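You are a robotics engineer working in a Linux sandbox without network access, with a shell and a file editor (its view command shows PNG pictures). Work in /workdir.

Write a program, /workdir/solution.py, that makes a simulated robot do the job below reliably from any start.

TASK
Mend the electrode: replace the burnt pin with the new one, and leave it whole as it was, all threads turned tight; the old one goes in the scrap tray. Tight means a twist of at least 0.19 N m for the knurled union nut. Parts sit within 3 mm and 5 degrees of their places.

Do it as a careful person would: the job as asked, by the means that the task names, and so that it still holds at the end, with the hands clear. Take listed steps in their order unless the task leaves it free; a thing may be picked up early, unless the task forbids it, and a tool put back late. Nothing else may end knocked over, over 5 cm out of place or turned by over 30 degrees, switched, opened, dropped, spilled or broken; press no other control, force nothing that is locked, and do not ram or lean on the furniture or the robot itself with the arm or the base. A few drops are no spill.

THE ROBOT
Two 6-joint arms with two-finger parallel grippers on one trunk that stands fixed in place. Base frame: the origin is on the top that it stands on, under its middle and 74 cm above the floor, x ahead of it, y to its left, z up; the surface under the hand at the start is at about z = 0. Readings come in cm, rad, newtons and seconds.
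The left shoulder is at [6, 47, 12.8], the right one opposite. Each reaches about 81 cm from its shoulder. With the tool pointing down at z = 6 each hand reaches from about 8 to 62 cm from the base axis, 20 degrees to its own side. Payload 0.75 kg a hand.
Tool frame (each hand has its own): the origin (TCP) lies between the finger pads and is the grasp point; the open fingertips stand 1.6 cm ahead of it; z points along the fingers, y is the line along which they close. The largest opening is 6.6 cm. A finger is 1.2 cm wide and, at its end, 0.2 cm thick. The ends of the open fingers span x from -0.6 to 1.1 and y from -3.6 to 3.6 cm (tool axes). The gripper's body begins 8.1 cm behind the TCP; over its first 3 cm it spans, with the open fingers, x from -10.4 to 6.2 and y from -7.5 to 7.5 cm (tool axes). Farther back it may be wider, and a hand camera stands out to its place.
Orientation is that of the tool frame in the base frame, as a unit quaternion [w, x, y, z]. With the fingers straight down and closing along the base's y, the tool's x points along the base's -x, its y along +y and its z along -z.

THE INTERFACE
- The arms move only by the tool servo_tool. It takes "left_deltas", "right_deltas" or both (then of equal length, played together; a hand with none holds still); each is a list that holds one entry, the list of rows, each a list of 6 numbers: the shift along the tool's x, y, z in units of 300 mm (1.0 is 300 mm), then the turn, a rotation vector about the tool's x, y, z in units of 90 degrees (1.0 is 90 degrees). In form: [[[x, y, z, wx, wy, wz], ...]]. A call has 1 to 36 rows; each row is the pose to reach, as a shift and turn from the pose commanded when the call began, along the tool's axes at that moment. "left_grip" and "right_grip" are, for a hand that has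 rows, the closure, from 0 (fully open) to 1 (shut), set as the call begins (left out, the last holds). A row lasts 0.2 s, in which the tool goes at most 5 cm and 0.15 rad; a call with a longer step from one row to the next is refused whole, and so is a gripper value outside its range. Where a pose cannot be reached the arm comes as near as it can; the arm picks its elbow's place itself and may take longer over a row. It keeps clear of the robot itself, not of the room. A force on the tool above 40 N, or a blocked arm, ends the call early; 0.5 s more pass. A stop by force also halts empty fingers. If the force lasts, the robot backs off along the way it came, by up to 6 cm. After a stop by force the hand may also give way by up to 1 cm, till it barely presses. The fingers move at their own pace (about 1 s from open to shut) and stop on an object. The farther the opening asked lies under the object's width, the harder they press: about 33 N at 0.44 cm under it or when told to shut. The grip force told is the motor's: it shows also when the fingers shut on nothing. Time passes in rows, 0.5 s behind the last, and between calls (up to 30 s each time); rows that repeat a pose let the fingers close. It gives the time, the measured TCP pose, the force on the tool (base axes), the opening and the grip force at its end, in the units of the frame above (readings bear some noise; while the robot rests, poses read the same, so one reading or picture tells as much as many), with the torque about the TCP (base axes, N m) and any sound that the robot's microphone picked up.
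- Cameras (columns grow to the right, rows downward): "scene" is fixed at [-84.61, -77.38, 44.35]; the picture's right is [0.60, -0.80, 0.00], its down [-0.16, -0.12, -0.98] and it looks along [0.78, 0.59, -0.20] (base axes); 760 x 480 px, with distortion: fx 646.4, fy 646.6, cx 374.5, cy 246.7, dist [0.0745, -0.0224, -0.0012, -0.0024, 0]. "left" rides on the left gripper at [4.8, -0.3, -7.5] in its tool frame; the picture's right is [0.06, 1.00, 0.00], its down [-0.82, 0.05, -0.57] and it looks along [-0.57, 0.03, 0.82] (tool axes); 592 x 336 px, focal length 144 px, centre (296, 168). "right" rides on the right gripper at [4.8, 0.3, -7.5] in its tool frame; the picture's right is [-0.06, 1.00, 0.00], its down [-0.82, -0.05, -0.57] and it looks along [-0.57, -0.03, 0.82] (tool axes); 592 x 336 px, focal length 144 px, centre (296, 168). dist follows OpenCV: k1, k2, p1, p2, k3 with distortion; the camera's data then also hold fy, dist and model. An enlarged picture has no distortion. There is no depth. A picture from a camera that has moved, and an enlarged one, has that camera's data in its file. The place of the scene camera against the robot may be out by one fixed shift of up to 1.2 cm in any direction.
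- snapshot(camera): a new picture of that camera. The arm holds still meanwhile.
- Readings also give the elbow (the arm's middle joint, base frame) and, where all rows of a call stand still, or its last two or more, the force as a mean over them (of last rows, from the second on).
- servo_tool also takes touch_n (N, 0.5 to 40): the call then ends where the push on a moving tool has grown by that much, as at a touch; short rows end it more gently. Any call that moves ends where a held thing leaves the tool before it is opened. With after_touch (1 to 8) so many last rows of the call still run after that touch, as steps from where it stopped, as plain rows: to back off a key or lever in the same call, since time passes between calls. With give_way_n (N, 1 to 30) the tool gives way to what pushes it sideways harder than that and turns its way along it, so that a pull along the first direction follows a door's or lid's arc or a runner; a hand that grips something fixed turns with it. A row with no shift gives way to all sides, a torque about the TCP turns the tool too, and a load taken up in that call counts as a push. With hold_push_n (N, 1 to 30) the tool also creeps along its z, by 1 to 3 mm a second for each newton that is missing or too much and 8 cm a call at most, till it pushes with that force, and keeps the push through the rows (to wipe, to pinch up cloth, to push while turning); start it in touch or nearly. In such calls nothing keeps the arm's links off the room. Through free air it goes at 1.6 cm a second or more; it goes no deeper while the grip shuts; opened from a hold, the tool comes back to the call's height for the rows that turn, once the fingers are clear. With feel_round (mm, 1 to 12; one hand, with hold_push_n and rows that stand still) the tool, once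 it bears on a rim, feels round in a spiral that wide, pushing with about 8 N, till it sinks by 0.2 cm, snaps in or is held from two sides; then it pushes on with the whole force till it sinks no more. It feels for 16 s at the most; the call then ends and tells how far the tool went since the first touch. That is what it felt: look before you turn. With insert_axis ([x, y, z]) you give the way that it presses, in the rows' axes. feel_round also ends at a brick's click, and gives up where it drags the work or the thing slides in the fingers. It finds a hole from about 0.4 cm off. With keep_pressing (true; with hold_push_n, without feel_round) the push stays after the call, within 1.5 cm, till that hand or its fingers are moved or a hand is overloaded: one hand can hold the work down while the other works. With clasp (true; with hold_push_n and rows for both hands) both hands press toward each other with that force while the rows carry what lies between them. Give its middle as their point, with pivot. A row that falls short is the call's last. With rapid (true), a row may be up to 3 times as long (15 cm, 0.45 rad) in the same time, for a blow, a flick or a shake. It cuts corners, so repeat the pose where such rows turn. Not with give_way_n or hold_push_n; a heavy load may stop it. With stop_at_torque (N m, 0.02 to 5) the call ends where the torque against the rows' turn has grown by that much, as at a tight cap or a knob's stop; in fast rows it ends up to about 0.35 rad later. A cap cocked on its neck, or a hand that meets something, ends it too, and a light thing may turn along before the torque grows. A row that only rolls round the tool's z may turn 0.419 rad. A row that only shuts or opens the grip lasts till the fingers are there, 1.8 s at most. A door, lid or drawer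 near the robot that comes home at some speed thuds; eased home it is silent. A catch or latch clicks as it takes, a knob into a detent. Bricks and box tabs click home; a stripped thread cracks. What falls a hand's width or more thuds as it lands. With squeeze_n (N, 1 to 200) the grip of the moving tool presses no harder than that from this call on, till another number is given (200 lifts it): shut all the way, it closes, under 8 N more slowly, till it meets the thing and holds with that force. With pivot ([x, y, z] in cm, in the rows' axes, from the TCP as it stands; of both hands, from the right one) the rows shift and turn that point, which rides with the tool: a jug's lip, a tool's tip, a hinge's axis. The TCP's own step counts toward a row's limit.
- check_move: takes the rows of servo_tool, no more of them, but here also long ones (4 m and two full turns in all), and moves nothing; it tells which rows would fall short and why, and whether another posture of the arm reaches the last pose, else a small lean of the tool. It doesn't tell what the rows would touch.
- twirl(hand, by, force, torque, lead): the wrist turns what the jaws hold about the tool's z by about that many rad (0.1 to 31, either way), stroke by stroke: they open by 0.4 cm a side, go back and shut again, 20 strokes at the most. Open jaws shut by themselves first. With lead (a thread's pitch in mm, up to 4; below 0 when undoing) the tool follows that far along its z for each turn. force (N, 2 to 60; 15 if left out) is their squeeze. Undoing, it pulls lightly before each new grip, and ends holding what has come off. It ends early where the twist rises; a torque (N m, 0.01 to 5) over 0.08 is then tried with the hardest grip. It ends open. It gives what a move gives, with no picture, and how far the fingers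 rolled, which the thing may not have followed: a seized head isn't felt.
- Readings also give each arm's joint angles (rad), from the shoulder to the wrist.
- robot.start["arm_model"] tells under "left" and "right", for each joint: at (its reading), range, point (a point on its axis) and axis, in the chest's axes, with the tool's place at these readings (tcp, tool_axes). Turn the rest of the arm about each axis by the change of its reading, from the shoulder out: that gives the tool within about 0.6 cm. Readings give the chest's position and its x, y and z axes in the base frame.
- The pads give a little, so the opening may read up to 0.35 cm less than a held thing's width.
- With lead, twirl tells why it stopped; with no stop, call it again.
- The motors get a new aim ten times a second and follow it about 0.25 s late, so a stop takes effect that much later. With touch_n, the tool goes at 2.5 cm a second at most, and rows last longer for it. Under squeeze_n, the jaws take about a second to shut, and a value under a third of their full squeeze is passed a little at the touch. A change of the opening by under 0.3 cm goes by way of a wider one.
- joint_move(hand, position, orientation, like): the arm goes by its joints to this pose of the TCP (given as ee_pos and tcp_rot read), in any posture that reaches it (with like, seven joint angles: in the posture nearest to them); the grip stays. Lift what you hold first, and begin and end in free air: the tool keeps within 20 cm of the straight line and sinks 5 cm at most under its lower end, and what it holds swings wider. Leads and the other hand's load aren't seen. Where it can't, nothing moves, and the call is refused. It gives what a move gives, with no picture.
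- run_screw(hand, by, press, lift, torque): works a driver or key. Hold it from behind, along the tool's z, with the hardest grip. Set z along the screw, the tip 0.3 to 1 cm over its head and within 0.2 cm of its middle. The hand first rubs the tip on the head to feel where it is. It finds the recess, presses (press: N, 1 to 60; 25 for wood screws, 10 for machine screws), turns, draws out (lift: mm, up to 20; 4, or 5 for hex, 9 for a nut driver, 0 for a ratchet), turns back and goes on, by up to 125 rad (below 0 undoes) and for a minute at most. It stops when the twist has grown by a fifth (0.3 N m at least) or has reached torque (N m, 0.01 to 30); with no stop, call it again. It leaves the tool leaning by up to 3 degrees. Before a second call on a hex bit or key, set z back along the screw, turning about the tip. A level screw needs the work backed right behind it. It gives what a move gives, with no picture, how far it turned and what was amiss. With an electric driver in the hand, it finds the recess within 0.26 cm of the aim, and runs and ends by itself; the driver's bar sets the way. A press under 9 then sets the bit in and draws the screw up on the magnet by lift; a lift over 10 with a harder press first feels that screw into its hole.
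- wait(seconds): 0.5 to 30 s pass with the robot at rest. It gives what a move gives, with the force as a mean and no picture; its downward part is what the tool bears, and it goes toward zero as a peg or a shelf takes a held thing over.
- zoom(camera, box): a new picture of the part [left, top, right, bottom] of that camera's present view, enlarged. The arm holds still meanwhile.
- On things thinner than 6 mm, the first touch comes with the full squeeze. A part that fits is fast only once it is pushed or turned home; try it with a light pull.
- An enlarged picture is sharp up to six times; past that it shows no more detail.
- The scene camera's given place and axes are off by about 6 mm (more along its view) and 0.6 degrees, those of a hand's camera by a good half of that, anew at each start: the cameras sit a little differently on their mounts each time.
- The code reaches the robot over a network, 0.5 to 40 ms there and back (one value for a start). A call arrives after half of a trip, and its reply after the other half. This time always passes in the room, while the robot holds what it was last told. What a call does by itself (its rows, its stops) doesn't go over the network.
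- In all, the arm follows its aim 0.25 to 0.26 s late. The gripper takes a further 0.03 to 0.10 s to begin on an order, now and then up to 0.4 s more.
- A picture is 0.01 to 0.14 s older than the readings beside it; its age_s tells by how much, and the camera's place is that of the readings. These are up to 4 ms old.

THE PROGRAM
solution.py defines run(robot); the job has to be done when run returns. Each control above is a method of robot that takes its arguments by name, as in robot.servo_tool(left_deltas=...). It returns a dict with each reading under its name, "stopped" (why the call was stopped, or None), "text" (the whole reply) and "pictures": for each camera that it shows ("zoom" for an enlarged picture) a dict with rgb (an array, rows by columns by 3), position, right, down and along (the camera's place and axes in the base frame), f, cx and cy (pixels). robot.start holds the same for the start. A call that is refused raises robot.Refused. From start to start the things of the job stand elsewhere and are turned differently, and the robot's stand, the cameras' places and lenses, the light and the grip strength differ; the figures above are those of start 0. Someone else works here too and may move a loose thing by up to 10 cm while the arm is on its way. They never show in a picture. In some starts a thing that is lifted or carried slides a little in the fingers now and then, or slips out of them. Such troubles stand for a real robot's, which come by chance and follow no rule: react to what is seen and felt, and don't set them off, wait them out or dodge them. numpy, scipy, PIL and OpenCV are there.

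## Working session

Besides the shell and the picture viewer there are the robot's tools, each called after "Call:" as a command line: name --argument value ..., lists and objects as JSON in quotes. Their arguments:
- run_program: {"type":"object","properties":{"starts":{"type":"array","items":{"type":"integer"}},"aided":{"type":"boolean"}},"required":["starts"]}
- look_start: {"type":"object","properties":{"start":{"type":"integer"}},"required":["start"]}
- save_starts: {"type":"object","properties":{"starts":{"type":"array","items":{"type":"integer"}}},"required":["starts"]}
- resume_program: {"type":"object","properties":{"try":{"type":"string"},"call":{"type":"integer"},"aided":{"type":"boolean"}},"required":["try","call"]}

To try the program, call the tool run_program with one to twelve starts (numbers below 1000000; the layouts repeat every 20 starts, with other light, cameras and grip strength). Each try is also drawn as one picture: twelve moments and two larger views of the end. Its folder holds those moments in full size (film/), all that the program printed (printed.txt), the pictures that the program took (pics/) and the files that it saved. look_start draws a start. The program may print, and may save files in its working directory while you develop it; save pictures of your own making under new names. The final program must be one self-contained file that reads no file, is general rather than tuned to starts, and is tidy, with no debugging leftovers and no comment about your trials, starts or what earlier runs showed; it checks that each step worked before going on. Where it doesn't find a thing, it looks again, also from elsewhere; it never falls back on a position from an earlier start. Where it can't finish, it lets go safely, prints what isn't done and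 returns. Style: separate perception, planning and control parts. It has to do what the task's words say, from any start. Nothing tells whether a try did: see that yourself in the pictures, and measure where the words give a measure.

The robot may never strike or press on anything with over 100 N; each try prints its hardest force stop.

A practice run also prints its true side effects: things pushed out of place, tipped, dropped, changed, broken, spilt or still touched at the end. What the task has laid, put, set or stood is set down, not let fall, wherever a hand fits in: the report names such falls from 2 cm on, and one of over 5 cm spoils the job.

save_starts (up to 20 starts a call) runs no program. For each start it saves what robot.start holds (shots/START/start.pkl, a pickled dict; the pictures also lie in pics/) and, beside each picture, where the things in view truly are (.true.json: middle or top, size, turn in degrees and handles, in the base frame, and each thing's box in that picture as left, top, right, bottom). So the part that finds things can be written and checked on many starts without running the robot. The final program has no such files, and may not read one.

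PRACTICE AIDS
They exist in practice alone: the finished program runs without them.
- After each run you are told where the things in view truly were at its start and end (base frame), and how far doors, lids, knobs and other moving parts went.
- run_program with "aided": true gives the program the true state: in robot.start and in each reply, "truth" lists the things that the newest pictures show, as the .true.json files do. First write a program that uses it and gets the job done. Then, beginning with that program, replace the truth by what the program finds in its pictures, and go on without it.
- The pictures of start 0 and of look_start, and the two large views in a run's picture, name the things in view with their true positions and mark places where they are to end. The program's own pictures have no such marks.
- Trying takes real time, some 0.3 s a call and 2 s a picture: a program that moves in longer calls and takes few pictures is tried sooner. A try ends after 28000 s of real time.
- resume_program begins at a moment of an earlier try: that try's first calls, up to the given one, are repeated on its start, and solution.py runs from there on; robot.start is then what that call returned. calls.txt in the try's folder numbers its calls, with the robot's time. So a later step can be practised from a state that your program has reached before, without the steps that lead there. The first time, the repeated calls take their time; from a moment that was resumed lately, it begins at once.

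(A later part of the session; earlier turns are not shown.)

```bash
cd /workdir; ls; ls src dev runs; wc -l src/*.py dev/*.py
```

```text
__pycache__
dev
pics
runs
shots
solution.py
src
start0
dev:
ba.pkl
build.sh
dbg.py
e1.py
e2.py
e3.py
explib.py
kin.py
mk.sh
mont.py
t1.py
t2.py
t3.py
t4.py
t5.py
t6.py
t7.py
vis0.py
x0.py
x1.py
x2.py
x3.py

runs:
002_start0
003_start10
004_start10
004_start17
005_start17
005_start3
006_start17
007_start17
008_start17
009_start17

src:
00_head.py
10_geometry.py
20_edges.py
30_models.py
40_calibration.py
60_arm.py
    7 src/00_head.py
  127 src/10_geometry.py
  169 src/20_edges.py
   56 src/30_models.py
   79 src/40_calibration.py
  190 src/60_arm.py
   54 dev/dbg.py
   21 dev/e1.py
   21 dev/e2.py
   19 dev/e3.py
   48 dev/explib.py
   16 dev/kin.py
   10 dev/mont.py
    8 dev/t1.py
   13 dev/t2.py
   41 dev/t3.py
   37 dev/t4.py
   31 dev/t5.py
   11 dev/t6.py
    9 dev/t7.py
  124 dev/vis0.py
   14 dev/x0.py
   24 dev/x1.py
   18 dev/x2.py
   37 dev/x3.py
 1184 total
```

```bash
cd /workdir; cat src/00_head.py src/10_geometry.py src/20_edges.py
```

```text
"""Mends the nut welder's lower electrode: nut off, head off, burnt pin out, and back with the new pin."""

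from dataclasses import dataclass

import cv2
import numpy as np
from scipy.spatial.transform import Rotation


# --------------------------------------------------------------------------------------------------
# Geometry
# --------------------------------------------------------------------------------------------------

inv = np.linalg.inv
norm = np.linalg.norm
UP = np.array([0.0, 0.0, 1.0])


def unit(v):
    return np.asarray(v, float) / (norm(v) + 1e-12)


def rotation(rotvec):
    return cv2.Rodrigues(np.asarray(rotvec, float))[0]


def rotvec_of(R):
    return Rotation.from_matrix(R).as_rotvec()


def pose(position=(0, 0, 0), R=np.eye(3)):
    T = np.eye(4)
    T[:3, :3], T[:3, 3] = R, position
    return T


def twist(x):
    """The pose for a shift x[:3] and a rotation vector x[3:]."""
    return pose(x[:3], rotation(x[3:6]))


def untwist(T):
    return np.r_[T[:3, 3], rotvec_of(T[:3, :3])]


def apply(T, points):
    return np.asarray(points, float) @ T[:3, :3].T + T[:3, 3]


def shifted(T, shift):
    return pose(T[:3, 3] + shift, T[:3, :3])


def difference(A, B):
    """Shift and rotation vector, in the outer frame, that lead from A to B."""
    return np.r_[B[:3, 3] - A[:3, 3], rotvec_of(B[:3, :3] @ A[:3, :3].T)]


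def between(A, B, share):
    d = difference(A, B) * share
    return pose(A[:3, 3] + d[:3], rotation(d[3:]) @ A[:3, :3])


def turn_onto(a, b):
    """The smallest rotation that takes direction a to direction b."""
    axis = np.cross(unit(a), unit(b))
    if norm(axis) < 1e-9 and np.dot(a, b) < 0:
        return rotation(np.pi * unit(np.cross(a, (0.6, 0.8, 0.1))))
    return rotation(unit(axis) * np.arctan2(norm(axis), unit(a) @ unit(b)))


def angle_between(a, b):
    return np.degrees(np.arccos(np.clip(unit(a) @ unit(b), -1, 1)))


def heading_of(v):
    return np.degrees(np.arctan2(v[1], v[0]))


def direction(heading):
    return np.array([np.cos(np.radians(heading)), np.sin(np.radians(heading)), 0.0])


def wrap(degrees):
    return (degrees + 180.0) % 360.0 - 180.0


def hand_down(position, heading, lean=0.0):
    """Tool pose with the fingers down, the camera facing the heading and the tips leant that way."""
    R = rotation(UP * np.radians(heading)) @ rotation((0, -np.radians(lean), 0)) @ np.diag([-1.0, 1, -1])
    return pose(position, R)


class Kinematics:
    """The arm as its maker describes it: six joints, in the base frame."""

    JOINTS = [0, 1, 3, 4, 5, 6]

    def __init__(self, model, chest):
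        self.at = np.array(model["at"])[self.JOINTS]
        self.limits = np.array(model["range"])[self.JOINTS]
        self.points = apply(chest, np.array(model["point"])[self.JOINTS])
        self.axes = np.array([chest[:3, :3] @ unit(model["axis"][j]) for j in self.JOINTS])
        u, _, v = np.linalg.svd(np.array(model["tool_axes"]).T)
        self.tool = chest @ pose(model["tcp"], u @ v)

    def chain(self, q):
        """Tool pose, and each joint's point and axis."""
        T, points, axes = np.eye(4), [], []
        for point, axis, angle in zip(self.points, self.axes, q - self.at):
            points.append(apply(T, point))
            axes.append(T[:3, :3] @ axis)
            R = rotation(axis * angle)
            T = T @ pose(point - R @ point, R)
        return T @ self.tool, np.array(points), np.array(axes)

    def forward(self, q):
        return self.chain(q)[0]

    def jacobian(self, q):
        T, points, axes = self.chain(q)
        return np.vstack([np.cross(axes, T[:3, 3] - points).T, axes.T])

    def inverse(self, T, seed):
        """The joint angles near the seed that reach T, or None."""
        q, weight = np.array(seed, float), np.array([1, 1, 1, 20, 20, 20.0])
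        for _ in range(60):
            error = difference(self.forward(q), T) * weight
            if norm(error) < 1e-4:
                return q
            J = self.jacobian(q) * weight[:, None]
            step = np.linalg.solve(J.T @ J + 1e-2 * np.eye(6), J.T @ error)
            q += step * min(1.0, 0.3 / np.abs(step).max())
        return None


# --------------------------------------------------------------------------------------------------
# Perception: pictures, and fitting outlines to their edges
# --------------------------------------------------------------------------------------------------

# What the inside of an outline has more of than its outside: brightness, redness, yellowness.
BRIGHT, DARK, RED, GREY, YELLOW, ANY = (1, 0, 0), (-1, 0, 0), (0, 1, 0), (0, -1, 0), (0, 0, 1), (0, 0, 0)


class Picture:
    """A picture with its pinhole data; camera is the pose that the robot reports for it."""

    def __init__(self, data):
        self.rgb = np.asarray(data["rgb"])[..., :3]
        self.height, self.width = self.rgb.shape[:2]
        self.f, self.centre = float(data["f"]), np.array([data["cx"], data["cy"]]) - 0.5
        u, _, v = np.linalg.svd(np.array([data["right"], data["down"], data["along"]], float).T)
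        self.reported = pose(data["position"], u @ v)
        log = np.log(cv2.GaussianBlur(self.rgb.astype(np.float32), (0, 0), 0.8) + 12)
        self.tones = np.dstack([log.mean(2), 2 * (log[..., 0] - log[..., 1]), log[..., 1] - log[..., 2]])
        self.masked = np.zeros((self.height, self.width), np.uint8)

    def project(self, points):
        """Pixels of points given in the camera's frame."""
        return points[..., :2] / np.maximum(points[..., 2:], 0.1) * self.f + self.centre

    def rays(self, pixels):
        flat = (np.asarray(pixels, float) - self.centre) / self.f
        return np.concatenate([flat, np.ones_like(flat[..., :1])], -1)

    def sample(self, pixels, image=None):
        grid = np.asarray(pixels, np.float32)
        return cv2.remap(self.tones if image is None else image, grid[..., 0], grid[..., 1],
                         cv2.INTER_LINEAR, borderMode=cv2.BORDER_REPLICATE)

    def shows(self, pixels):
        x, y = np.round(np.clip(pixels, -9, 9999)).astype(int).T
        inside = (x > 2) & (x < self.width - 3) & (y > 2) & (y < self.height - 3)
        inside[inside] = self.masked[y[inside], x[inside]] == 0
        return inside

    def mask(self, points, margin=4):
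        """Keeps the fits off whatever these points (camera frame) enclose."""
        hull = cv2.convexHull(np.round(self.project(points)).astype(np.int32))
        cv2.fillConvexPoly(self.masked, hull, 1)
        cv2.polylines(self.masked, [hull], True, 1, 2 * margin)


# An outline is an array of rows: point, tangent, outward direction, contrast (three numbers each).

def segment(a, b, outward, contrast, count):
    a, b = np.array(a, float), np.array(b, float)
    points = a + np.linspace(0.08, 0.92, count)[:, None] * (b - a)
    return np.c_[points, np.tile(np.r_[unit(b - a), outward, contrast], (count, 1))]


def circle(radius, z, contrast, count=40, centre=(0, 0)):
    angle = (np.arange(count) + 0.5) * 2 * np.pi / count
    x, y, zero = np.cos(angle), np.sin(angle), np.zeros(count)
    return np.c_[radius * x + centre[0], radius * y + centre[1], zero + z, -y, x, zero, x, y, zero,
                 np.tile(contrast, (count, 1))]


def behind_cylinders(points, eye, cylinders):
    """Which points the upright cylinders (radius, foot, top) round the z axis hide from the eye."""
    hidden, way = np.zeros(len(points), bool), eye - points
    rise = np.where(np.abs(way[:, 2]) < 1e-6, 1e-6, way[:, 2])
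    nearest = -(points[:, :2] * way[:, :2]).sum(1) / ((way[:, :2] ** 2).sum(1) + 1e-9)
    for radius, foot, top in cylinders:
        first, last = np.sort(np.clip((np.array([[foot], [top]]) - points[:, 2]) / rise, 0, 1), axis=0)
        closest = points[:, :2] + np.clip(nearest, first, last)[:, None] * way[:, :2]
        hidden |= (norm(closest, axis=1) < radius) & (last - first > 1e-4)
    return hidden


def behind_box(points, eye, low, high):
    way = eye - points + 1e-9
    a, b = (np.array(low) - points) / way, (np.array(high) - points) / way
    return np.maximum(np.minimum(a, b).max(1), 1e-4) < np.maximum(a, b).min(1)


def project_outline(picture, T, outline):
    """Pixels and outward normals of an outline whose frame has the pose T in the camera's."""
    pixels, ahead, out = (picture.project(apply(T, outline[:, :3] + 0.01 * step))
                          for step in (0, outline[:, 3:6], outline[:, 6:9]))
    tangent = ahead - pixels
    normal = np.c_[-tangent[:, 1], tangent[:, 0]] / (norm(tangent, axis=1)[:, None] + 1e-12)
    return pixels, normal * np.where((normal * (out - pixels)).sum(1) < 0, -1, 1)[:, None]


def find_edges(picture, pixels, normals, contrast, reach):
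    """The clearest edge of the right contrast within reach along each normal, and where there is one."""
    steps = np.arange(-reach - 2.0, reach + 3.0)
    across = pixels[:, None] + steps[None, :, None] * normals[:, None]
    tangent = np.c_[normals[:, 1], -normals[:, 0]][:, None]
    profile = sum(picture.sample(across + k * tangent) for k in (-1.5, 0, 1.5)) / 3
    slope = (profile[:, :-2] - profile[:, 2:]) / 2
    signed = np.abs(contrast).sum(1)[:, None] > 0
    strength = np.where(signed, (slope * contrast[:, None]).sum(2), norm(slope, axis=2))
    before, middle, after, steps = strength[:, :-2], strength[:, 1:-1], strength[:, 2:], steps[2:-2]
    merit = np.minimum(middle, 0.12) * np.exp(-0.5 * (steps / (0.7 * reach)) ** 2)
    merit[(middle < before) | (middle <= after) | (middle < 0.015)] = 0
    best = (np.arange(len(pixels)), merit.argmax(1))
    bend = np.minimum(before[best] - 2 * middle[best] + after[best], -1e-6)
    offset = steps[best[1]] + np.clip(0.5 * (before[best] - after[best]) / bend, -0.5, 0.5)
    return pixels + offset[:, None] * normals, merit[best] > 0


def visible_outline(picture, T, model):
    outline = model(inv(T)[:3, 3])
    pixels, normals = project_outline(picture, T, outline)
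    shown = picture.shows(pixels)
    return outline[shown], pixels[shown], normals[shown]


def slide_outline(picture, T, model, reach, variants=(np.eye(4),)):
    """Coarse search: turns the view of a model, in its variants, to where its outline meets most edges."""
    tones = cv2.GaussianBlur(picture.tones, (0, 0), 1.5) * np.float32(1 / 8)
    slopes = [np.pad(cv2.Sobel(tones, -1, dx, 1 - dx) * (picture.masked == 0)[..., None],
                     ((reach, reach), (reach, reach), (0, 0))) for dx in (1, 0)]
    best = (-np.inf, T)
    for variant in variants:
        outline, pixels, normals = visible_outline(picture, T @ variant, model)
        score = np.zeros((reach + 1, reach + 1))
        for (x, y), normal, contrast in zip(np.round(pixels).astype(int), normals, outline[:, 9:]):
            window = np.s_[y:y + 2 * reach + 1:2, x:x + 2 * reach + 1:2]
            slope = slopes[0][window] * normal[0] + slopes[1][window] * normal[1]
            score += np.clip(-slope @ contrast if contrast.any() else norm(slope, axis=2) - 0.01, -0.03, 0.03)
        if len(outline) and score.max() > best[0]:
            row, column = np.unravel_index(score.argmax(), score.shape)
            middle = pixels.mean(0)
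            turn = turn_onto(picture.rays(middle), picture.rays(middle + 2 * np.array([column, row]) - reach))
            best = (score.max(), pose(R=turn) @ T @ variant)
    return best[1]


@dataclass
class Fit:
    """A model's pose in the camera's frame, how well the edges fix it, and the share of them found."""
    T: np.ndarray
    information: np.ndarray
    share: float
    count: int


def fit_outline(picture, T, model, spread, reaches=(10, 6, 4, 3), expected=None):
    """Fits a model's pose to the edges. It stays near the expected pose within the spread (cm, rad)."""
    expected = T if expected is None else expected
    prior, information, share, count = np.diag(np.asarray(spread, float) ** -2), np.zeros((6, 6)), 0.0, 0
    for reach in reaches:
        outline, pixels, normals = visible_outline(picture, T, model)
        if len(outline) < 8:
            return Fit(T, np.zeros((6, 6)), 0.0, 0)
        edges, found = find_edges(picture, pixels, normals, outline[:, 9:], reach)
        points, edges, normals = outline[found, :3], edges[found], normals[found]
        for _ in range(4):
            seen = apply(T, points)
            miss = ((picture.project(seen) - edges) * normals).sum(1)
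            pull = np.c_[normals, -(normals * seen[:, :2]).sum(1) / seen[:, 2]] * (picture.f / seen[:, 2:])
            pull = pull @ T[:3, :3]
            J = np.c_[pull, np.cross(points, pull)]
            weight = 1 / (1 + (miss / (0.25 * reach)) ** 2)
            information = J.T @ (J * weight[:, None])
            gradient = J.T @ (weight * miss) + prior @ untwist(inv(expected) @ T)
            T = T @ twist(-np.linalg.solve(information + prior, gradient))
        count = int((np.abs(miss) < max(1.0, picture.f / 400)).sum())
        share = count / len(outline)
    return Fit(T, information, share, count)
```

```bash
cd /workdir; cat src/30_models.py src/40_calibration.py src/60_arm.py
```

```text
# --------------------------------------------------------------------------------------------------
# Perception: what the things look like
# --------------------------------------------------------------------------------------------------

def finger_outline(opening):
    """Both fingertips in the tool's frame."""
    rows = []
    for side in (-1, 1):
        near, far = (np.array([x, side * (opening / 2 - 0.02), 1.6]) for x in (0.86, -0.145))
        outer = near + (0, side * 0.16, 0)
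        rows += [segment(near, far, (0, -side, 0), DARK, 10),
                 segment(far, far + (-0.72, side * 0.21, -2), (0, -side, 0), DARK, 12),
                 segment(outer, outer + (0.37, side * 0.94, -2), (1, 0, 0), DARK, 12)]
    return np.vstack(rows)


def finger_hulls(opening):
    """For each finger, points in the tool's frame that enclose it."""
    shape = np.array([[0.9, -0.05, 1.65], [-0.2, -0.05, 1.65], [0.9, 0.25, 1.65], [1.7, 2.6, -3.0],
                      [-1.9, 0.3, -3.0], [1.7, 9.0, -3.0], [-3.0, 0.3, -7.0], [0.0, 9.0, -7.0]])
    return [(shape + (0, opening / 2, 0)) * (1, side, 1) for side in (-1, 1)]


def top_outline(half, top, bevel, eye, contrast, count, near_sides):
    """The upper edges of a box with bevelled edges; those of the sides that face the eye only on request."""
    rows = [np.zeros((0, 12))]
    for axis in (0, 1):
        for side in (-1, 1):
            outward, along = side * np.eye(3)[axis], np.eye(3)[1 - axis] * (half[1 - axis] - bevel)
            middle = outward * (half[axis] - bevel) + (0, 0, top - bevel)
            if near_sides or side * eye[axis] < half[axis]:
                rim = unit(np.cross(along, eye - middle))
                middle = middle + bevel * (rim * np.sign(rim @ outward) if side * eye[axis] < half[axis] else outward)
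                rows.append(segment(middle - along, middle + along, outward, contrast, count))
    return np.vstack(rows)


def welder_outline(eye):
    plate = top_outline((4.2, 7.5), 1.08, 0.17, eye, BRIGHT, 24, True)
    block = top_outline((2.16, 4.45), 4.05, 0.07, eye, RED, 24, False)
    washers = np.vstack([circle(0.642, 4.14, GREY, 16, (0, y)) for y in (-3.19, 3.19)])
    way = eye - washers[:, :3]
    rows = np.vstack([plate, block, washers[(washers[:, 6:9] * way).sum(1) > -0.35 * way[:, 2]]])
    points = rows[:, :3]
    hidden = behind_cylinders(points, eye, [(1.6, 4, 7), (2.25, 6.7, 9.3), (1.3, 8, 9.7), (0.7, 9, 11.2)])
    hidden |= behind_box(points, eye, (-2.05, -4.35, 1.1), (2.05, 4.35, 3.9))
    hidden |= behind_box(points, eye, (-1.5, -7.2, 1.8), (1.5, -4.6, 3.1))
    return rows[~hidden]


def assembled_outline(eye):
    nut, head = circle(2.044, 8.72, ANY), circle(1.198, 9.7, ANY, 32)
    rows = np.vstack([nut[nut[:, 6:9] @ eye < 0], head])
    return np.vstack([welder_outline(eye), rows[~behind_cylinders(rows[:, :3], eye, [(1.15, 8, 9.69), (0.7, 9, 11.2)])]])


# --------------------------------------------------------------------------------------------------
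# Perception: where a hand truly is
# --------------------------------------------------------------------------------------------------

class Calibration:
    """Maps an arm's readings to the bench frame, whose origin lies on the table under the electrode.

    The unknowns are the six joints' offsets, the camera's seat on its mount, and the welder's place
    and turn. Every sight of the welder or of the hand's own fingers refines them.
    """

    SPREAD = np.r_[0.012, 0.012, 0.012, 0.04, 0.04, 0.06, [0.3] * 3, [0.004] * 3, 3.0, 3.0, 0.4, 0.15]
    JITTER = np.r_[[0.025] * 3, [0.001] * 3]

    def __init__(self, kinematics, mount):
        self.kinematics = kinematics
        self.mounts = [mount]
        self.guess = np.zeros(16)
        self.state = np.zeros(16)
        self.sights = []

    def start_from(self, place, heading):
        self.guess[12:] = (place[0], place[1], 0.0, np.radians(heading))
        self.sights = [sight for sight in self.sights if sight[0] is None]
        self.state = self.guess.copy()
        self.solve()

    def welder(self, state=None):
        """The bench frame in the base frame."""
        state = self.state if state is None else state
        return pose(state[12:15], rotation(UP * state[15]))

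    def correction(self, q, state=None):
        """Takes a pose that is read at the joint angles q to the true pose in the bench frame."""
        state = self.state if state is None else state
        return inv(self.welder(state)) @ self.kinematics.forward(q + state[:6]) @ inv(self.kinematics.forward(q))

    def mount(self, state=None):
        """The camera in the tool's frame."""
        state = self.state if state is None else state
        first = self.mounts[0]
        mean = np.mean([untwist(inv(first) @ mount) for mount in self.mounts], axis=0)
        return first @ twist(mean) @ twist(state[6:12])

    def camera(self, q, reported, state=None):
        state = self.state if state is None else state
        return self.correction(q, state) @ reported @ twist(state[6:12])

    def joints_for(self, T, seed):
        """The joint readings at which the tool truly has the pose T, or None."""
        q = self.kinematics.inverse(self.welder() @ T, seed + self.state[:6])
        return None if q is None else q - self.state[:6]

    def add_sight(self, fit, q=None, reported=None):
        """Takes in a fit of the welder, or (with no joint angles) a fit of the fingers."""
        lever = np.eye(6)
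        lever[:3, 3:] = np.cross(np.eye(3), inv(fit.T)[:3, 3] * 0.5).T
        jitter = lever @ np.diag(self.JITTER ** 2) @ lever.T
        information = fit.information @ inv(np.eye(6) + jitter @ fit.information)
        values, vectors = np.linalg.eigh((information + information.T) / 2)
        self.sights.append((q, reported, inv(fit.T), (vectors * np.sqrt(np.maximum(values, 0))).T))
        self.solve()

    def misses(self, state):
        mount = inv(self.mount(state))
        return [root @ untwist(measured @ (mount if q is None else inv(self.camera(q, reported, state))))
                for q, reported, measured, root in self.sights]

    def solve(self):
        for _ in range(3 if self.sights else 0):
            misses = np.array(self.misses(self.state))
            weight = np.repeat(1 / (1 + (misses ** 2).sum(1) / 60), 6)
            J = np.array([np.ravel(self.misses(self.state + step)) - misses.ravel()
                          for step in np.eye(16) * 1e-5]).T / 1e-5
            prior = self.SPREAD ** -2
            self.state -= np.linalg.solve(J.T @ (J * weight[:, None]) + np.diag(prior),
                                          J.T @ (weight * misses.ravel()) + prior * (self.state - self.guess))


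# --------------------------------------------------------------------------------------------------
# Control: one arm
# --------------------------------------------------------------------------------------------------

class Trouble(Exception):
    """A step did not work."""


class Link:
    """The robot, with its latest readings."""

    def __init__(self, robot):
        self.robot = robot
        self.readings = dict(robot.start)

    def call(self, name, **arguments):
        reply = getattr(self.robot, name)(**arguments)
        self.readings.update(reply)
        return reply


class Arm:
    """Moves a soft, sticky arm to true poses in the bench frame.

    The joints trail their aim by a sag and by friction. Both are the same whenever a pose is approached
    in the same way, so the arm learns the lag at a pose and then aims beyond it by as much.
    """

    FULL_OPENING = 6.6
    RUN_UP = np.array([0.022, -0.028, -0.022, 0.025, 0.03, 0.035])

    def __init__(self, link, side):
        self.link, self.side = link, side
        start = link.readings
        chest = pose(start["chest position"], np.array(start["chest axes"], float).T)
        self.kinematics = Kinematics(start["arm_model"][side], chest)
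        mount = inv(self.reported()) @ Picture(start["pictures"][side]).reported
        self.calibration = Calibration(self.kinematics, mount)
        self.lens = start["pictures"][side]
        self.sag = np.array([0.0, 0.012, 0.015, 0.0, 0.0, 0.0])
        self.lag = self.sag.copy()
        self.aim = self.joints() - self.sag
        self.aim_known = False

    def reading(self, name):
        return self.link.readings[f"{self.side}_{name}"]

    def reported(self):
        w, x, y, z = self.reading("tcp_rot")
        return pose(self.reading("ee_pos"), Rotation.from_quat([x, y, z, w]).as_matrix())

    def joints(self):
        return np.array(self.reading("joint angles"))[Kinematics.JOINTS]

    def opening(self):
        return self.reading("grip_width")

    def pose(self):
        """The tool's true pose."""
        return self.calibration.correction(self.joints()) @ self.reported()

    def joints_for(self, T, seed=None):
        q = self.calibration.joints_for(T, self.joints() if seed is None else seed)
        if q is None:
            raise Trouble(f"the {self.side} arm does not reach {np.round(T[:3, 3])}")
        return q

    def play(self, aims, closure=None, **options):
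        """Runs through a list of joint aims, one row each."""
        reply = None
        for first in range(0, len(aims), 36):
            origin = inv(self.kinematics.forward(self.aim))
            rows = [untwist(origin @ self.kinematics.forward(q)) for q in aims[first:first + 36]]
            arguments = {f"{self.side}_deltas": [[(row / np.repeat([30, np.pi / 2], 3)).tolist() for row in rows]]}
            if closure is not None:
                arguments[f"{self.side}_grip"] = float(np.clip(closure, 0, 1))
            reply = self.link.call("servo_tool", **arguments, **options)
            self.aim = aims[first:first + 36][-1].copy()
            if reply["stopped"] or "hold_push_n" in options or "give_way_n" in options:
                self.lose_aim()
                break
        return reply

    def lose_aim(self):
        self.aim, self.aim_known = self.joints() - self.sag, False

    def fix_aim(self):
        """Sets the aim outright, where a stop or a skill has left it uncertain. For free air only."""
        if not self.aim_known:
            T = self.kinematics.forward(self.aim)
            x, y, z, w = Rotation.from_matrix(T[:3, :3]).as_quat()
            self.link.call("joint_move", hand=self.side, position=T[:3, 3].tolist(), orientation=[w, x, y, z],
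                           like=list(self.reading("joint angles")))
            self.aim_known = True

    def line(self, goal, step, start=None):
        """Joint aims along a straight line from the present aim to the goal."""
        q = self.aim if start is None else start
        A, B = self.kinematics.forward(q), self.kinematics.forward(goal)
        way = difference(A, B)
        count = int(np.ceil(max(norm(way[:3]) / step, np.abs(goal - q).max() / 0.11, norm(way[3:]) / 0.11, 1)))
        aims, roll = [], np.linspace(q[5], goal[5], count + 1)[1:]
        A, B = (self.kinematics.forward(np.r_[end[:5], 0.0]) for end in (q, goal))
        q = np.r_[q[:5], 0.0]
        for k in range(count):
            q = self.kinematics.inverse(between(A, B, (k + 1) / count), q)
            if q is None:
                raise Trouble(f"the {self.side} arm has no straight way")
            aims.append(q + np.r_[np.zeros(5), roll[k]])
        return aims

    def move(self, T, step=2.5, **options):
        """Goes straight to a pose, to within some millimetres."""
        aims = self.line(self.joints_for(T) - self.sag, step)
        return self.play(aims + aims[-1:], **options)

    def settle(self, T, point=(0, 0, 0), tolerance=0.06, tries=6):
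        """Brings a point that rides with the tool to its place in T, by short run-ups from above."""
        self.fix_aim()
        goal = self.joints_for(T)
        for attempt in range(tries):
            aim = goal - self.lag
            run_up = self.line(aim + self.RUN_UP, 1.5)
            self.play(run_up + [aim + self.RUN_UP * share for share in (1, 0.5, 0, 0)])
            now = self.pose()
            miss = apply(now, point) - apply(T, point)
            error = np.linalg.solve(self.kinematics.jacobian(goal), difference(self.calibration.welder() @ T, self.calibration.welder() @ now))
            self.lag += error * (1.0 if attempt == 0 else 0.6)
            debug("settle", attempt, miss, np.degrees(difference(T, now)[3:]), self.lag * 1e3)
            if norm(miss[:2]) < tolerance and abs(miss[2]) < 2 * tolerance:
                break
        self.sag = self.lag - np.sign(self.RUN_UP) * np.array([0.004, 0.008, 0.005, 0.002, 0.003, 0.005])
        return norm(miss[:2])

    def grip(self, opening, **options):
        return self.play([self.aim] * 6, 1 - opening / self.FULL_OPENING, **options)

    def picture(self, target=None, zoom=1.0):
        """A picture from the hand's camera, enlarged round a point of the bench frame."""
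        if target is None:
            data = self.link.call("snapshot", camera=self.side)["pictures"][self.side]
        else:
            lens = self.lens
            size = np.array(lens["rgb"].shape[1::-1])
            seen = apply(inv(self.pose() @ self.calibration.mount()), target)
            middle = seen[:2] / max(seen[2], 1.0) * lens["f"] + (lens["cx"], lens["cy"])
            corner = np.clip(middle - size / zoom / 2, 0, size - size / zoom)
            box = np.round(np.r_[corner, corner + size / zoom]).astype(int).tolist()
            data = self.link.call("zoom", camera=self.side, box=box)["pictures"]["zoom"]
        picture = Picture(data)
        picture.joints = self.joints()
        picture.tool = self.pose()
        self.calibration.mounts.append(inv(self.reported()) @ picture.reported)
        keep(self, data, picture)
        return picture

    def camera(self, picture):
        """The true pose of the camera that took a picture."""
        return self.calibration.camera(picture.joints, picture.reported)

    def mask_fingers(self, picture):
        for hull in finger_hulls(self.opening()):
            picture.mask(apply(inv(self.calibration.mount()), hull))

    def sight_fingers(self):
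        picture = self.picture(apply(self.pose(), (0, 0, 1.2)), 3.6)
        outline = finger_outline(self.opening())
        expected = inv(self.calibration.mount())
        T = slide_outline(picture, expected, lambda eye: outline, 44, [pose((0, 0, z)) for z in (-0.5, 0, 0.5)])
        T = pose(apply(T, (0, 0, 1)) - expected[:3, 2], expected[:3, :3])
        fit = fit_outline(picture, T, lambda eye: outline, [0.5] * 3 + [0.004] * 3, expected=expected)
        debug("fingers", fit.share, untwist(inv(expected) @ fit.T))
        if fit.share > 0.5:
            fit.information[3:], fit.information[:, 3:] = 0, 0
            self.calibration.add_sight(fit)
        return fit.share > 0.5

    def sight_welder(self, model, zoom=2.2, search=0):
        picture = self.picture((0, 0, 3), zoom)
        self.mask_fingers(picture)
        T = expected = inv(self.camera(picture))
        if search:
            T = slide_outline(picture, T, model, search, [twist((0, 0, z, 0, 0, turn)) for z in (-0.7, 0, 0.7) for turn in (-0.1, -0.05, 0, 0.05, 0.1)])
        fit = fit_outline(picture, T, model, [2.0] * 3 + [0.1] * 3)
        debug("welder", fit.share, fit.count, untwist(inv(expected) @ fit.T) * [1, 1, 1, 57.3, 57.3, 57.3])
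        if fit.share > 0.5:
            self.calibration.add_sight(fit, picture.joints, picture.reported)
        return fit.share > 0.5
```

```bash
cd /workdir; cat dev/build.sh dev/dbg.py dev/x0.py dev/x3.py dev/mont.py
```

```text
#!/bin/bash
cd /workdir; cat src/*.py dev/dbg.py "$@" > solution.py; python3 -m py_compile solution.py

import pickle
np.set_printoptions(precision=2, suppress=True, linewidth=200)
_out = open('out.txt', 'w')
_pics = []
def debug(*a):
    print(*[round(float(x), 3) if isinstance(x, (float, np.floating)) else x for x in a], file=_out, flush=True)
def keep(arm, data, picture):
    _pics.append(dict(data=data, side=arm.side, camera=arm.camera(picture), tool=picture.tool, opening=arm.opening(), mount=arm.calibration.mount(), joints=picture.joints,
                      truth=arm.link.readings.get('truth'), welder=arm.calibration.welder(), call=_n[0]))
    debug('  pic', len(_pics) - 1, 'call', _n[0])
    pickle.dump(_pics[-1], open('p%03d.pkl' % (len(_pics) - 1), 'wb'))
_n = [0]
_call = Link.call
def _logged(self, name, **k):
    r = _call(self, name, **k); _n[0] += 1
    std = ('time', 'left_', 'right_', 'chest ', 'right joints', 'left joints')
    extra = [l for l in r['text'].split('\n') if not l.startswith(std)]
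    if name not in ('zoom', 'snapshot') and (extra or r['stopped']):
        debug('   [%d %s]' % (_n[0], name), r['stopped'], '|', ' / '.join(extra)[:600])
    return r
Link.call = _logged
def truth(link, name):
    for t in link.readings.get('truth') or []:
        if t['name'] == name and 'centre' in t: return t
def state(a, tag=''):
    T = a.pose(); debug(tag, 't', a.link.readings['time'], 'p', T[:3, 3], 'z', T[:3, 2] * 57.3, 'roll', a.joints()[5], 'F', a.reading('wrist_force'), a.reading('torque'), 'w', a.opening(), a.reading('finger_force'))
def tell(link, *names):
    for n in names:
        t = truth(link, n)
        debug('   truth', n, t and (t['centre'], t['yaw'], t['tilt'], t['foot_top_z']))
import io
class _P(pickle.Pickler):
    def persistent_id(self, o):
        if isinstance(o, type) and globals().get(o.__name__) is o and o.__module__ == Link.__module__: return o.__name__
        if o is _robot[0]: return '@robot'
        if callable(o) and getattr(o, '__module__', None) == Link.__module__ and hasattr(o, '__code__'): return o.__name__
    def reducer_override(self, o):
        if type(o).__module__ == Link.__module__ and not isinstance(o, type) and not callable(o): return (object.__new__, (type(o),), o.__dict__)
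        return NotImplemented
class _U(pickle.Unpickler):
    def persistent_load(self, n): return _robot[0] if n == '@robot' else globals()[n]
_robot = [object()]
def checkpoint(link, obj, tag=''):
    _robot[0] = link.robot
    _P(open('ck%d.pkl' % _n[0], 'wb')).dump((_n[0], obj)); debug('CHECKPOINT', _n[0], tag)
def restore(robot, path):
    _robot[0] = robot
    _n[0], obj = _U(open('/workdir/runs/' + path + '.pkl', 'rb')).load()
    return obj
def scene_zoom(link, P, half=56):
    d=_scene[0]; q=np.array([d['right'],d['down'],d['along']])@(np.array(P)-d['position']); u=q[:2]/q[2]*d['f']+[d['cx'],d['cy']]
    link.call('zoom',camera='scene',box=[int(u[0]-half),int(u[1]-half*.63),int(u[0]+half),int(u[1]+half*.63)])
_scene = [None]
def prelude(robot):
    link=Link(robot); a=Arm(link,'right'); l=Arm(link,'left'); link.scene=_scene[0]=robot.start['pictures']['scene']
    c=truth(link,'knurled union nut')['centre']
    l.move(hand_down((20,38,30),-30))
    a.calibration.start_from(c,0)
    a.move(hand_down((0,-2,22),90)); a.sight_fingers(); a.sight_welder(assembled_outline,2,70)
    for p,h in (((0,2,15),90),((2,0,16),10),((-2,0,16),150),((0,0,14),90)):
        a.move(hand_down(p,h)); a.sight_welder(assembled_outline)
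    debug(np.degrees(a.calibration.state[:6]),a.calibration.state[6:9],a.calibration.state[12:])
    return link,a,c
def resume(robot,path):
    o=restore(robot,path); _scene[0]=o[0].scene; return o
def at(z,roll_heading,x=0.3,c=(0,0)):
    return hand_down((c[0],c[1],z),roll_heading)@pose((-x,0,0))
def run(robot):
    link,a,c=resume(robot,'008_start17/ck110')
    N='knurled union nut'
    h0=-30; z=9.2; X=0.2
    for s in range(8):
        a.move(at(z,h0,X)); a.settle(at(z,h0,X),tolerance=.12,tries=3); state(a,'ready')
        a.grip(0)
        for k in range(2):
            aims=[]; q=a.aim
            for h in np.linspace(h0+90*k,h0+90*k+90,13)[1:]:
                q=a.joints_for(at(z+(h-h0)/360*.15,h,X),q); aims.append(q-a.sag)
            a.play(aims+aims[-1:]); state(a,'  turn')
        a.picture((0,0,9),4); tell(link,N)
        z0=a.pose()[2,3]
        a.move(at(z+.8,h0+180,X)); state(a,'  pull')
        if a.pose()[2,3]>z0+.2: break
        a.move(at(z,h0+180,X)); a.grip(6.6); z+=.075
    else: return
    scene_zoom(link,[c[0],c[1],9])
    a.move(at(14.5,h0+180,X),step=.5); state(a,'lifted'); a.picture((0,0,12),3.5); scene_zoom(link,[c[0],c[1],10.5]); tell(link,N,'electrode head','burnt pin')
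    a.move(at(15,90,X,(-8,-8))); a.picture(apply(a.pose(),(0,0,.8)),4); a.picture((0,0,8),4)
    a.settle(at(2.6,90,X,(-8,-8)),tolerance=.3); state(a,'over table'); 
    a.move(at(1.2,90,X,(-8,-8)),step=.3,touch_n=4); state(a,'down'); tell(link,N); a.grip(6.6); state(a,'open'); a.picture((-8,-8,1.5),4); tell(link,N)
    a.move(at(14,90,X,(-8,-8))); a.picture((-8,-8,1.5),6); 
    a.move(at(14,90,X)); a.picture((0,0,9),6)
    checkpoint(link,(link,a,c))
    a.settle(at(10.1,90,X),tolerance=.12,tries=3); a.grip(0); state(a,'head'); a.picture((0,0,9),5); scene_zoom(link,[c[0],c[1],9])
    a.move(at(15,90,X),step=.5); state(a,'lifted'); a.picture((0,0,13),4); scene_zoom(link,[c[0],c[1],11]); tell(link,'electrode head','burnt pin')
    a.move(at(15,90,X,(7,-10))); a.picture(apply(a.pose(),(0,0,1.2)),6)
    a.settle(at(3.8,90,X,(7,-10)),tolerance=.3); state(a,'over table'); scene_zoom(link,[c[0]+7,c[1]-10,2])
    a.move(at(2.4,90,X,(7,-10)),step=.3,touch_n=4); state(a,'down'); a.grip(6.6); state(a,'open'); a.picture((7,-10,1.5),6); tell(link,'electrode head')
    a.move(at(14,90,X,(7,-10))); a.move(at(14,90,X)); a.picture((0,0,9),6)
    checkpoint(link,(link,a,c))
    a.settle(at(10.1,90,X),tolerance=.12,tries=3); a.grip(0); state(a,'pin'); a.picture((0,0,9),5)
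    a.move(at(13,90,X),step=.5); state(a,'lifted'); a.picture((0,0,10),5); scene_zoom(link,[c[0],c[1],10])
    a.move(at(14,90,X,(3,-4))); a.picture((0,0,7.4),6); a.picture(apply(a.pose(),(0,0,2)),6); tell(link,'burnt pin')
    checkpoint(link,(link,a,c))
import sys
from PIL import Image, ImageDraw
out=sys.argv[1]; cols=int(sys.argv[2]); fs=sys.argv[3:]
ims=[Image.open(f).convert('RGB') for f in fs]
w=max(i.width for i in ims); h=max(i.height for i in ims)
M=Image.new('RGB',(w*cols,h*((len(ims)+cols-1)//cols)))
for k,(i,f) in enumerate(zip(ims,fs)):
    ImageDraw.Draw(i).text((2,2),f.split('/')[-1],fill=(255,255,0))
    M.paste(i,((k%cols)*w,(k//cols)*h))
M.save(out)
```

```bash
cd /workdir; P=runs/009_start17/pics; python3 dev/mont.py /tmp/m1.png 3 $P/{150,152,154,155,157,158,163,165,167,171,172,174}_zoom.png; python3 dev/mont.py /tmp/m2.png 3 $P/{175,178,180,183,186,191,193,194,196,197}_zoom.png; ls $P; cat runs/009_start17/out.txt | tail -80
```

```text
150_zoom.json
150_zoom.png
152_zoom.json
152_zoom.png
154_zoom.json
154_zoom.png
155_zoom.json
155_zoom.png
157_zoom.json
157_zoom.png
158_zoom.json
158_zoom.png
163_zoom.json
163_zoom.png
165_zoom.json
165_zoom.png
167_zoom.json
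167_zoom.png
171_zoom.json
171_zoom.png
172_zoom.json
172_zoom.png
174_zoom.json
174_zoom.png
175_zoom.json
175_zoom.png
178_zoom.json
178_zoom.png
180_zoom.json
180_zoom.png
183_zoom.json
183_zoom.png
186_zoom.json
186_zoom.png
191_zoom.json
191_zoom.png
193_zoom.json
193_zoom.png
194_zoom.json
194_zoom.png
196_zoom.json
196_zoom.png
197_zoom.json
197_zoom.png
settle 0 [ 0.18 -0.11  0.09] [ 0.17  0.06 -0.18] [-0.46  1.78  3.22  2.04 -0.63  2.15]
settle 1 [-0.16  0.05 -0.07] [-0.2   0.06  0.19] [2.09 3.15 2.64 1.7  0.72 2.85]
settle 2 [-0.2   0.11 -0.24] [-0.41  0.12  0.08] [5.72 7.98 0.69 1.08 2.36 5.89]
ready t 219.4 p [-0.02  0.01  8.96] z [ -0.12  -0.41 -57.3 ] roll 1.71 F [-0.3, -0.3, 3.5] [-0.1, 0.14, -0.11] w 6.6 0.0
  turn t 224.6 p [-0.    0.02  8.98] z [ -0.19  -0.38 -57.3 ] roll 0.147 F [-2.8, -4.7, -4.3] [0.09, -0.1, -0.11] w 4.0 33.5
  turn t 227.8 p [0.01 0.04 8.99] z [ -0.21  -0.28 -57.3 ] roll -1.421 F [1.6, 5.7, -1.6] [-0.09, 0.0, -0.11] w 4.0 32.6
  pic 0 call 118
   truth knurled union nut ([23.0, -10.0, 8.3], 73.0, 1, [7.3, 9.3])
  pull t 228.7 p [-0.02 -0.04  9.23] z [ -0.22  -0.27 -57.3 ] roll -1.422 F [1.3, 3.6, -7.7] [0.22, -0.09, -0.13] w 4.0 32.2
lifted t 231.5 p [-0.09 -0.2  13.42] z [ -0.71  -1.44 -57.28] roll -1.426 F [0.3, -0.7, -6.5] [0.12, -0.08, -0.06] w 4.0 33.0
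  pic 1 call 122
   truth knurled union nut ([22.9, -10.2, 12.8], 73.0, 2, [11.7, 13.8])
   truth electrode head ([23.0, -10.0, 8.4], -92.0, 0, [7.0, 9.7])
   truth burnt pin ([23.0, -10.0, 8.4], -96.0, 0, [5.5, 11.2])
  pic 2 call 125
  pic 3 call 126
settle 0 [-0.02  0.01  0.05] [ 0.11 -0.1  -0.01] [ 7.04  5.6   1.82 -0.39  1.36  8.34]
over table t 237.5 p [-8.02 -7.79  2.65] z [  0.1    0.11 -57.3 ] roll -0.246 F [-0.8, 2.5, 2.4] [-0.15, 0.1, -0.16] w 4.0 32.9
   [128 servo_tool] stopped in row 5 (right hand): the force on the tool changed by as much as was asked; the commanded pose now lies on the row's line, as far along as the tool got | stopped in row 5 (right hand): the force on the tool changed by as much as was asked; the commanded pose now lies on the row's line, as far along as the tool got
down t 239.2 p [-7.96 -7.56  1.76] z [  0.06   0.67 -57.3 ] roll -0.253 F [1.3, 1.1, 0.3] [-0.09, 0.05, 0.07] w 4.0 33.0
   truth knurled union nut ([14.9, -17.5, 1.1], 14.0, 1, [0.1, 2.1])
open t 241.3 p [-7.95 -7.57  1.76] z [  0.14   0.59 -57.3 ] roll -0.253 F [1.2, 0.8, 0.4] [-0.11, 0.07, 0.05] w 6.6 0.1
  pic 4 call 130
   truth knurled union nut ([14.9, -17.5, 1.0], 14.0, 0, [0.0, 1.9])
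  pic 5 call 132
  pic 6 call 134
CHECKPOINT 134 
settle 0 [ 0.07 -0.06 -0.11] [ 0.    0.29 -0.01] [2.68 7.46 3.04 4.36 0.2  2.41]
head t 249.6 p [0.05 0.14 9.91] z [ -0.05   0.08 -57.3 ] roll -0.387 F [-0.9, -0.5, 4.2] [-0.01, 0.06, -0.04] w 2.23 33.0
  pic 7 call 138
lifted t 252.6 p [-0.07 -0.12 14.11] z [ -0.52  -1.6  -57.28] roll -0.386 F [1.2, -0.9, -6.6] [0.14, 0.0, 0.09] w 2.21 33.2
  pic 8 call 141
   truth electrode head ([22.9, -10.3, 12.6], -90.0, 1, [11.2, 14.0])
   truth burnt pin ([22.9, -10.3, 10.3], -96.0, 0, [7.5, 13.2])
  pic 9 call 144
settle 0 [0.04 0.01 0.17] [-0.02 -0.22  0.09] [3.75 3.95 1.3  0.52 3.17 4.18]
over table t 257.2 p [ 7.04 -9.79  3.97] z [  0.22  -0.02 -57.3 ] roll -0.67 F [0.4, 2.0, 3.2] [-0.06, 0.12, -0.18] w 2.21 33.3
   [147 servo_tool] stopped in row 5 (right hand): the force on the tool changed by as much as was asked; the commanded pose now lies on the row's line, as far along as the tool got | stopped in row 5 (right hand): the force on the tool changed by as much as was asked; the commanded pose now lies on the row's line, as far along as the tool got
down t 258.9 p [ 7.15 -9.66  2.9 ] z [  0.25   0.13 -57.3 ] roll -0.674 F [-0.8, -0.8, -0.5] [0.06, -0.14, -0.07] w 2.21 33.4
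open t 261.3 p [ 7.23 -9.75  2.9 ] z [  0.49  -0.11 -57.3 ] roll -0.67 F [-0.8, -1.1, -1.0] [0.11, -0.01, 0.08] w 6.6 0.1
  pic 10 call 149
   truth electrode head ([29.9, -19.9, 1.4], -90.0, 0, [0.0, 2.7])
  pic 11 call 152
CHECKPOINT 152 
settle 0 [-0.06  0.07 -0.13] [ 0.16  0.3  -0.01] [ 2.98  6.36  2.32  6.74 -0.79  1.41]
pin t 269.8 p [0.04 0.15 9.74] z [ -0.13  -0.34 -57.3 ] roll -0.384 F [-2.2, -2.3, 1.3] [0.1, -0.11, -0.05] w 0.0 24.4
  pic 12 call 156
lifted t 272.1 p [-0.06 -0.13 12.14] z [ -0.42  -1.53 -57.28] roll -0.384 F [-0.6, -1.0, -5.6] [0.16, 0.01, 0.04] w 0.0 23.7
  pic 13 call 158
  pic 14 call 161
  pic 15 call 162
   truth burnt pin ([25.3, -30.3, 0.7], -58.0, 95, [-0.5, 1.9])
CHECKPOINT 162 
```

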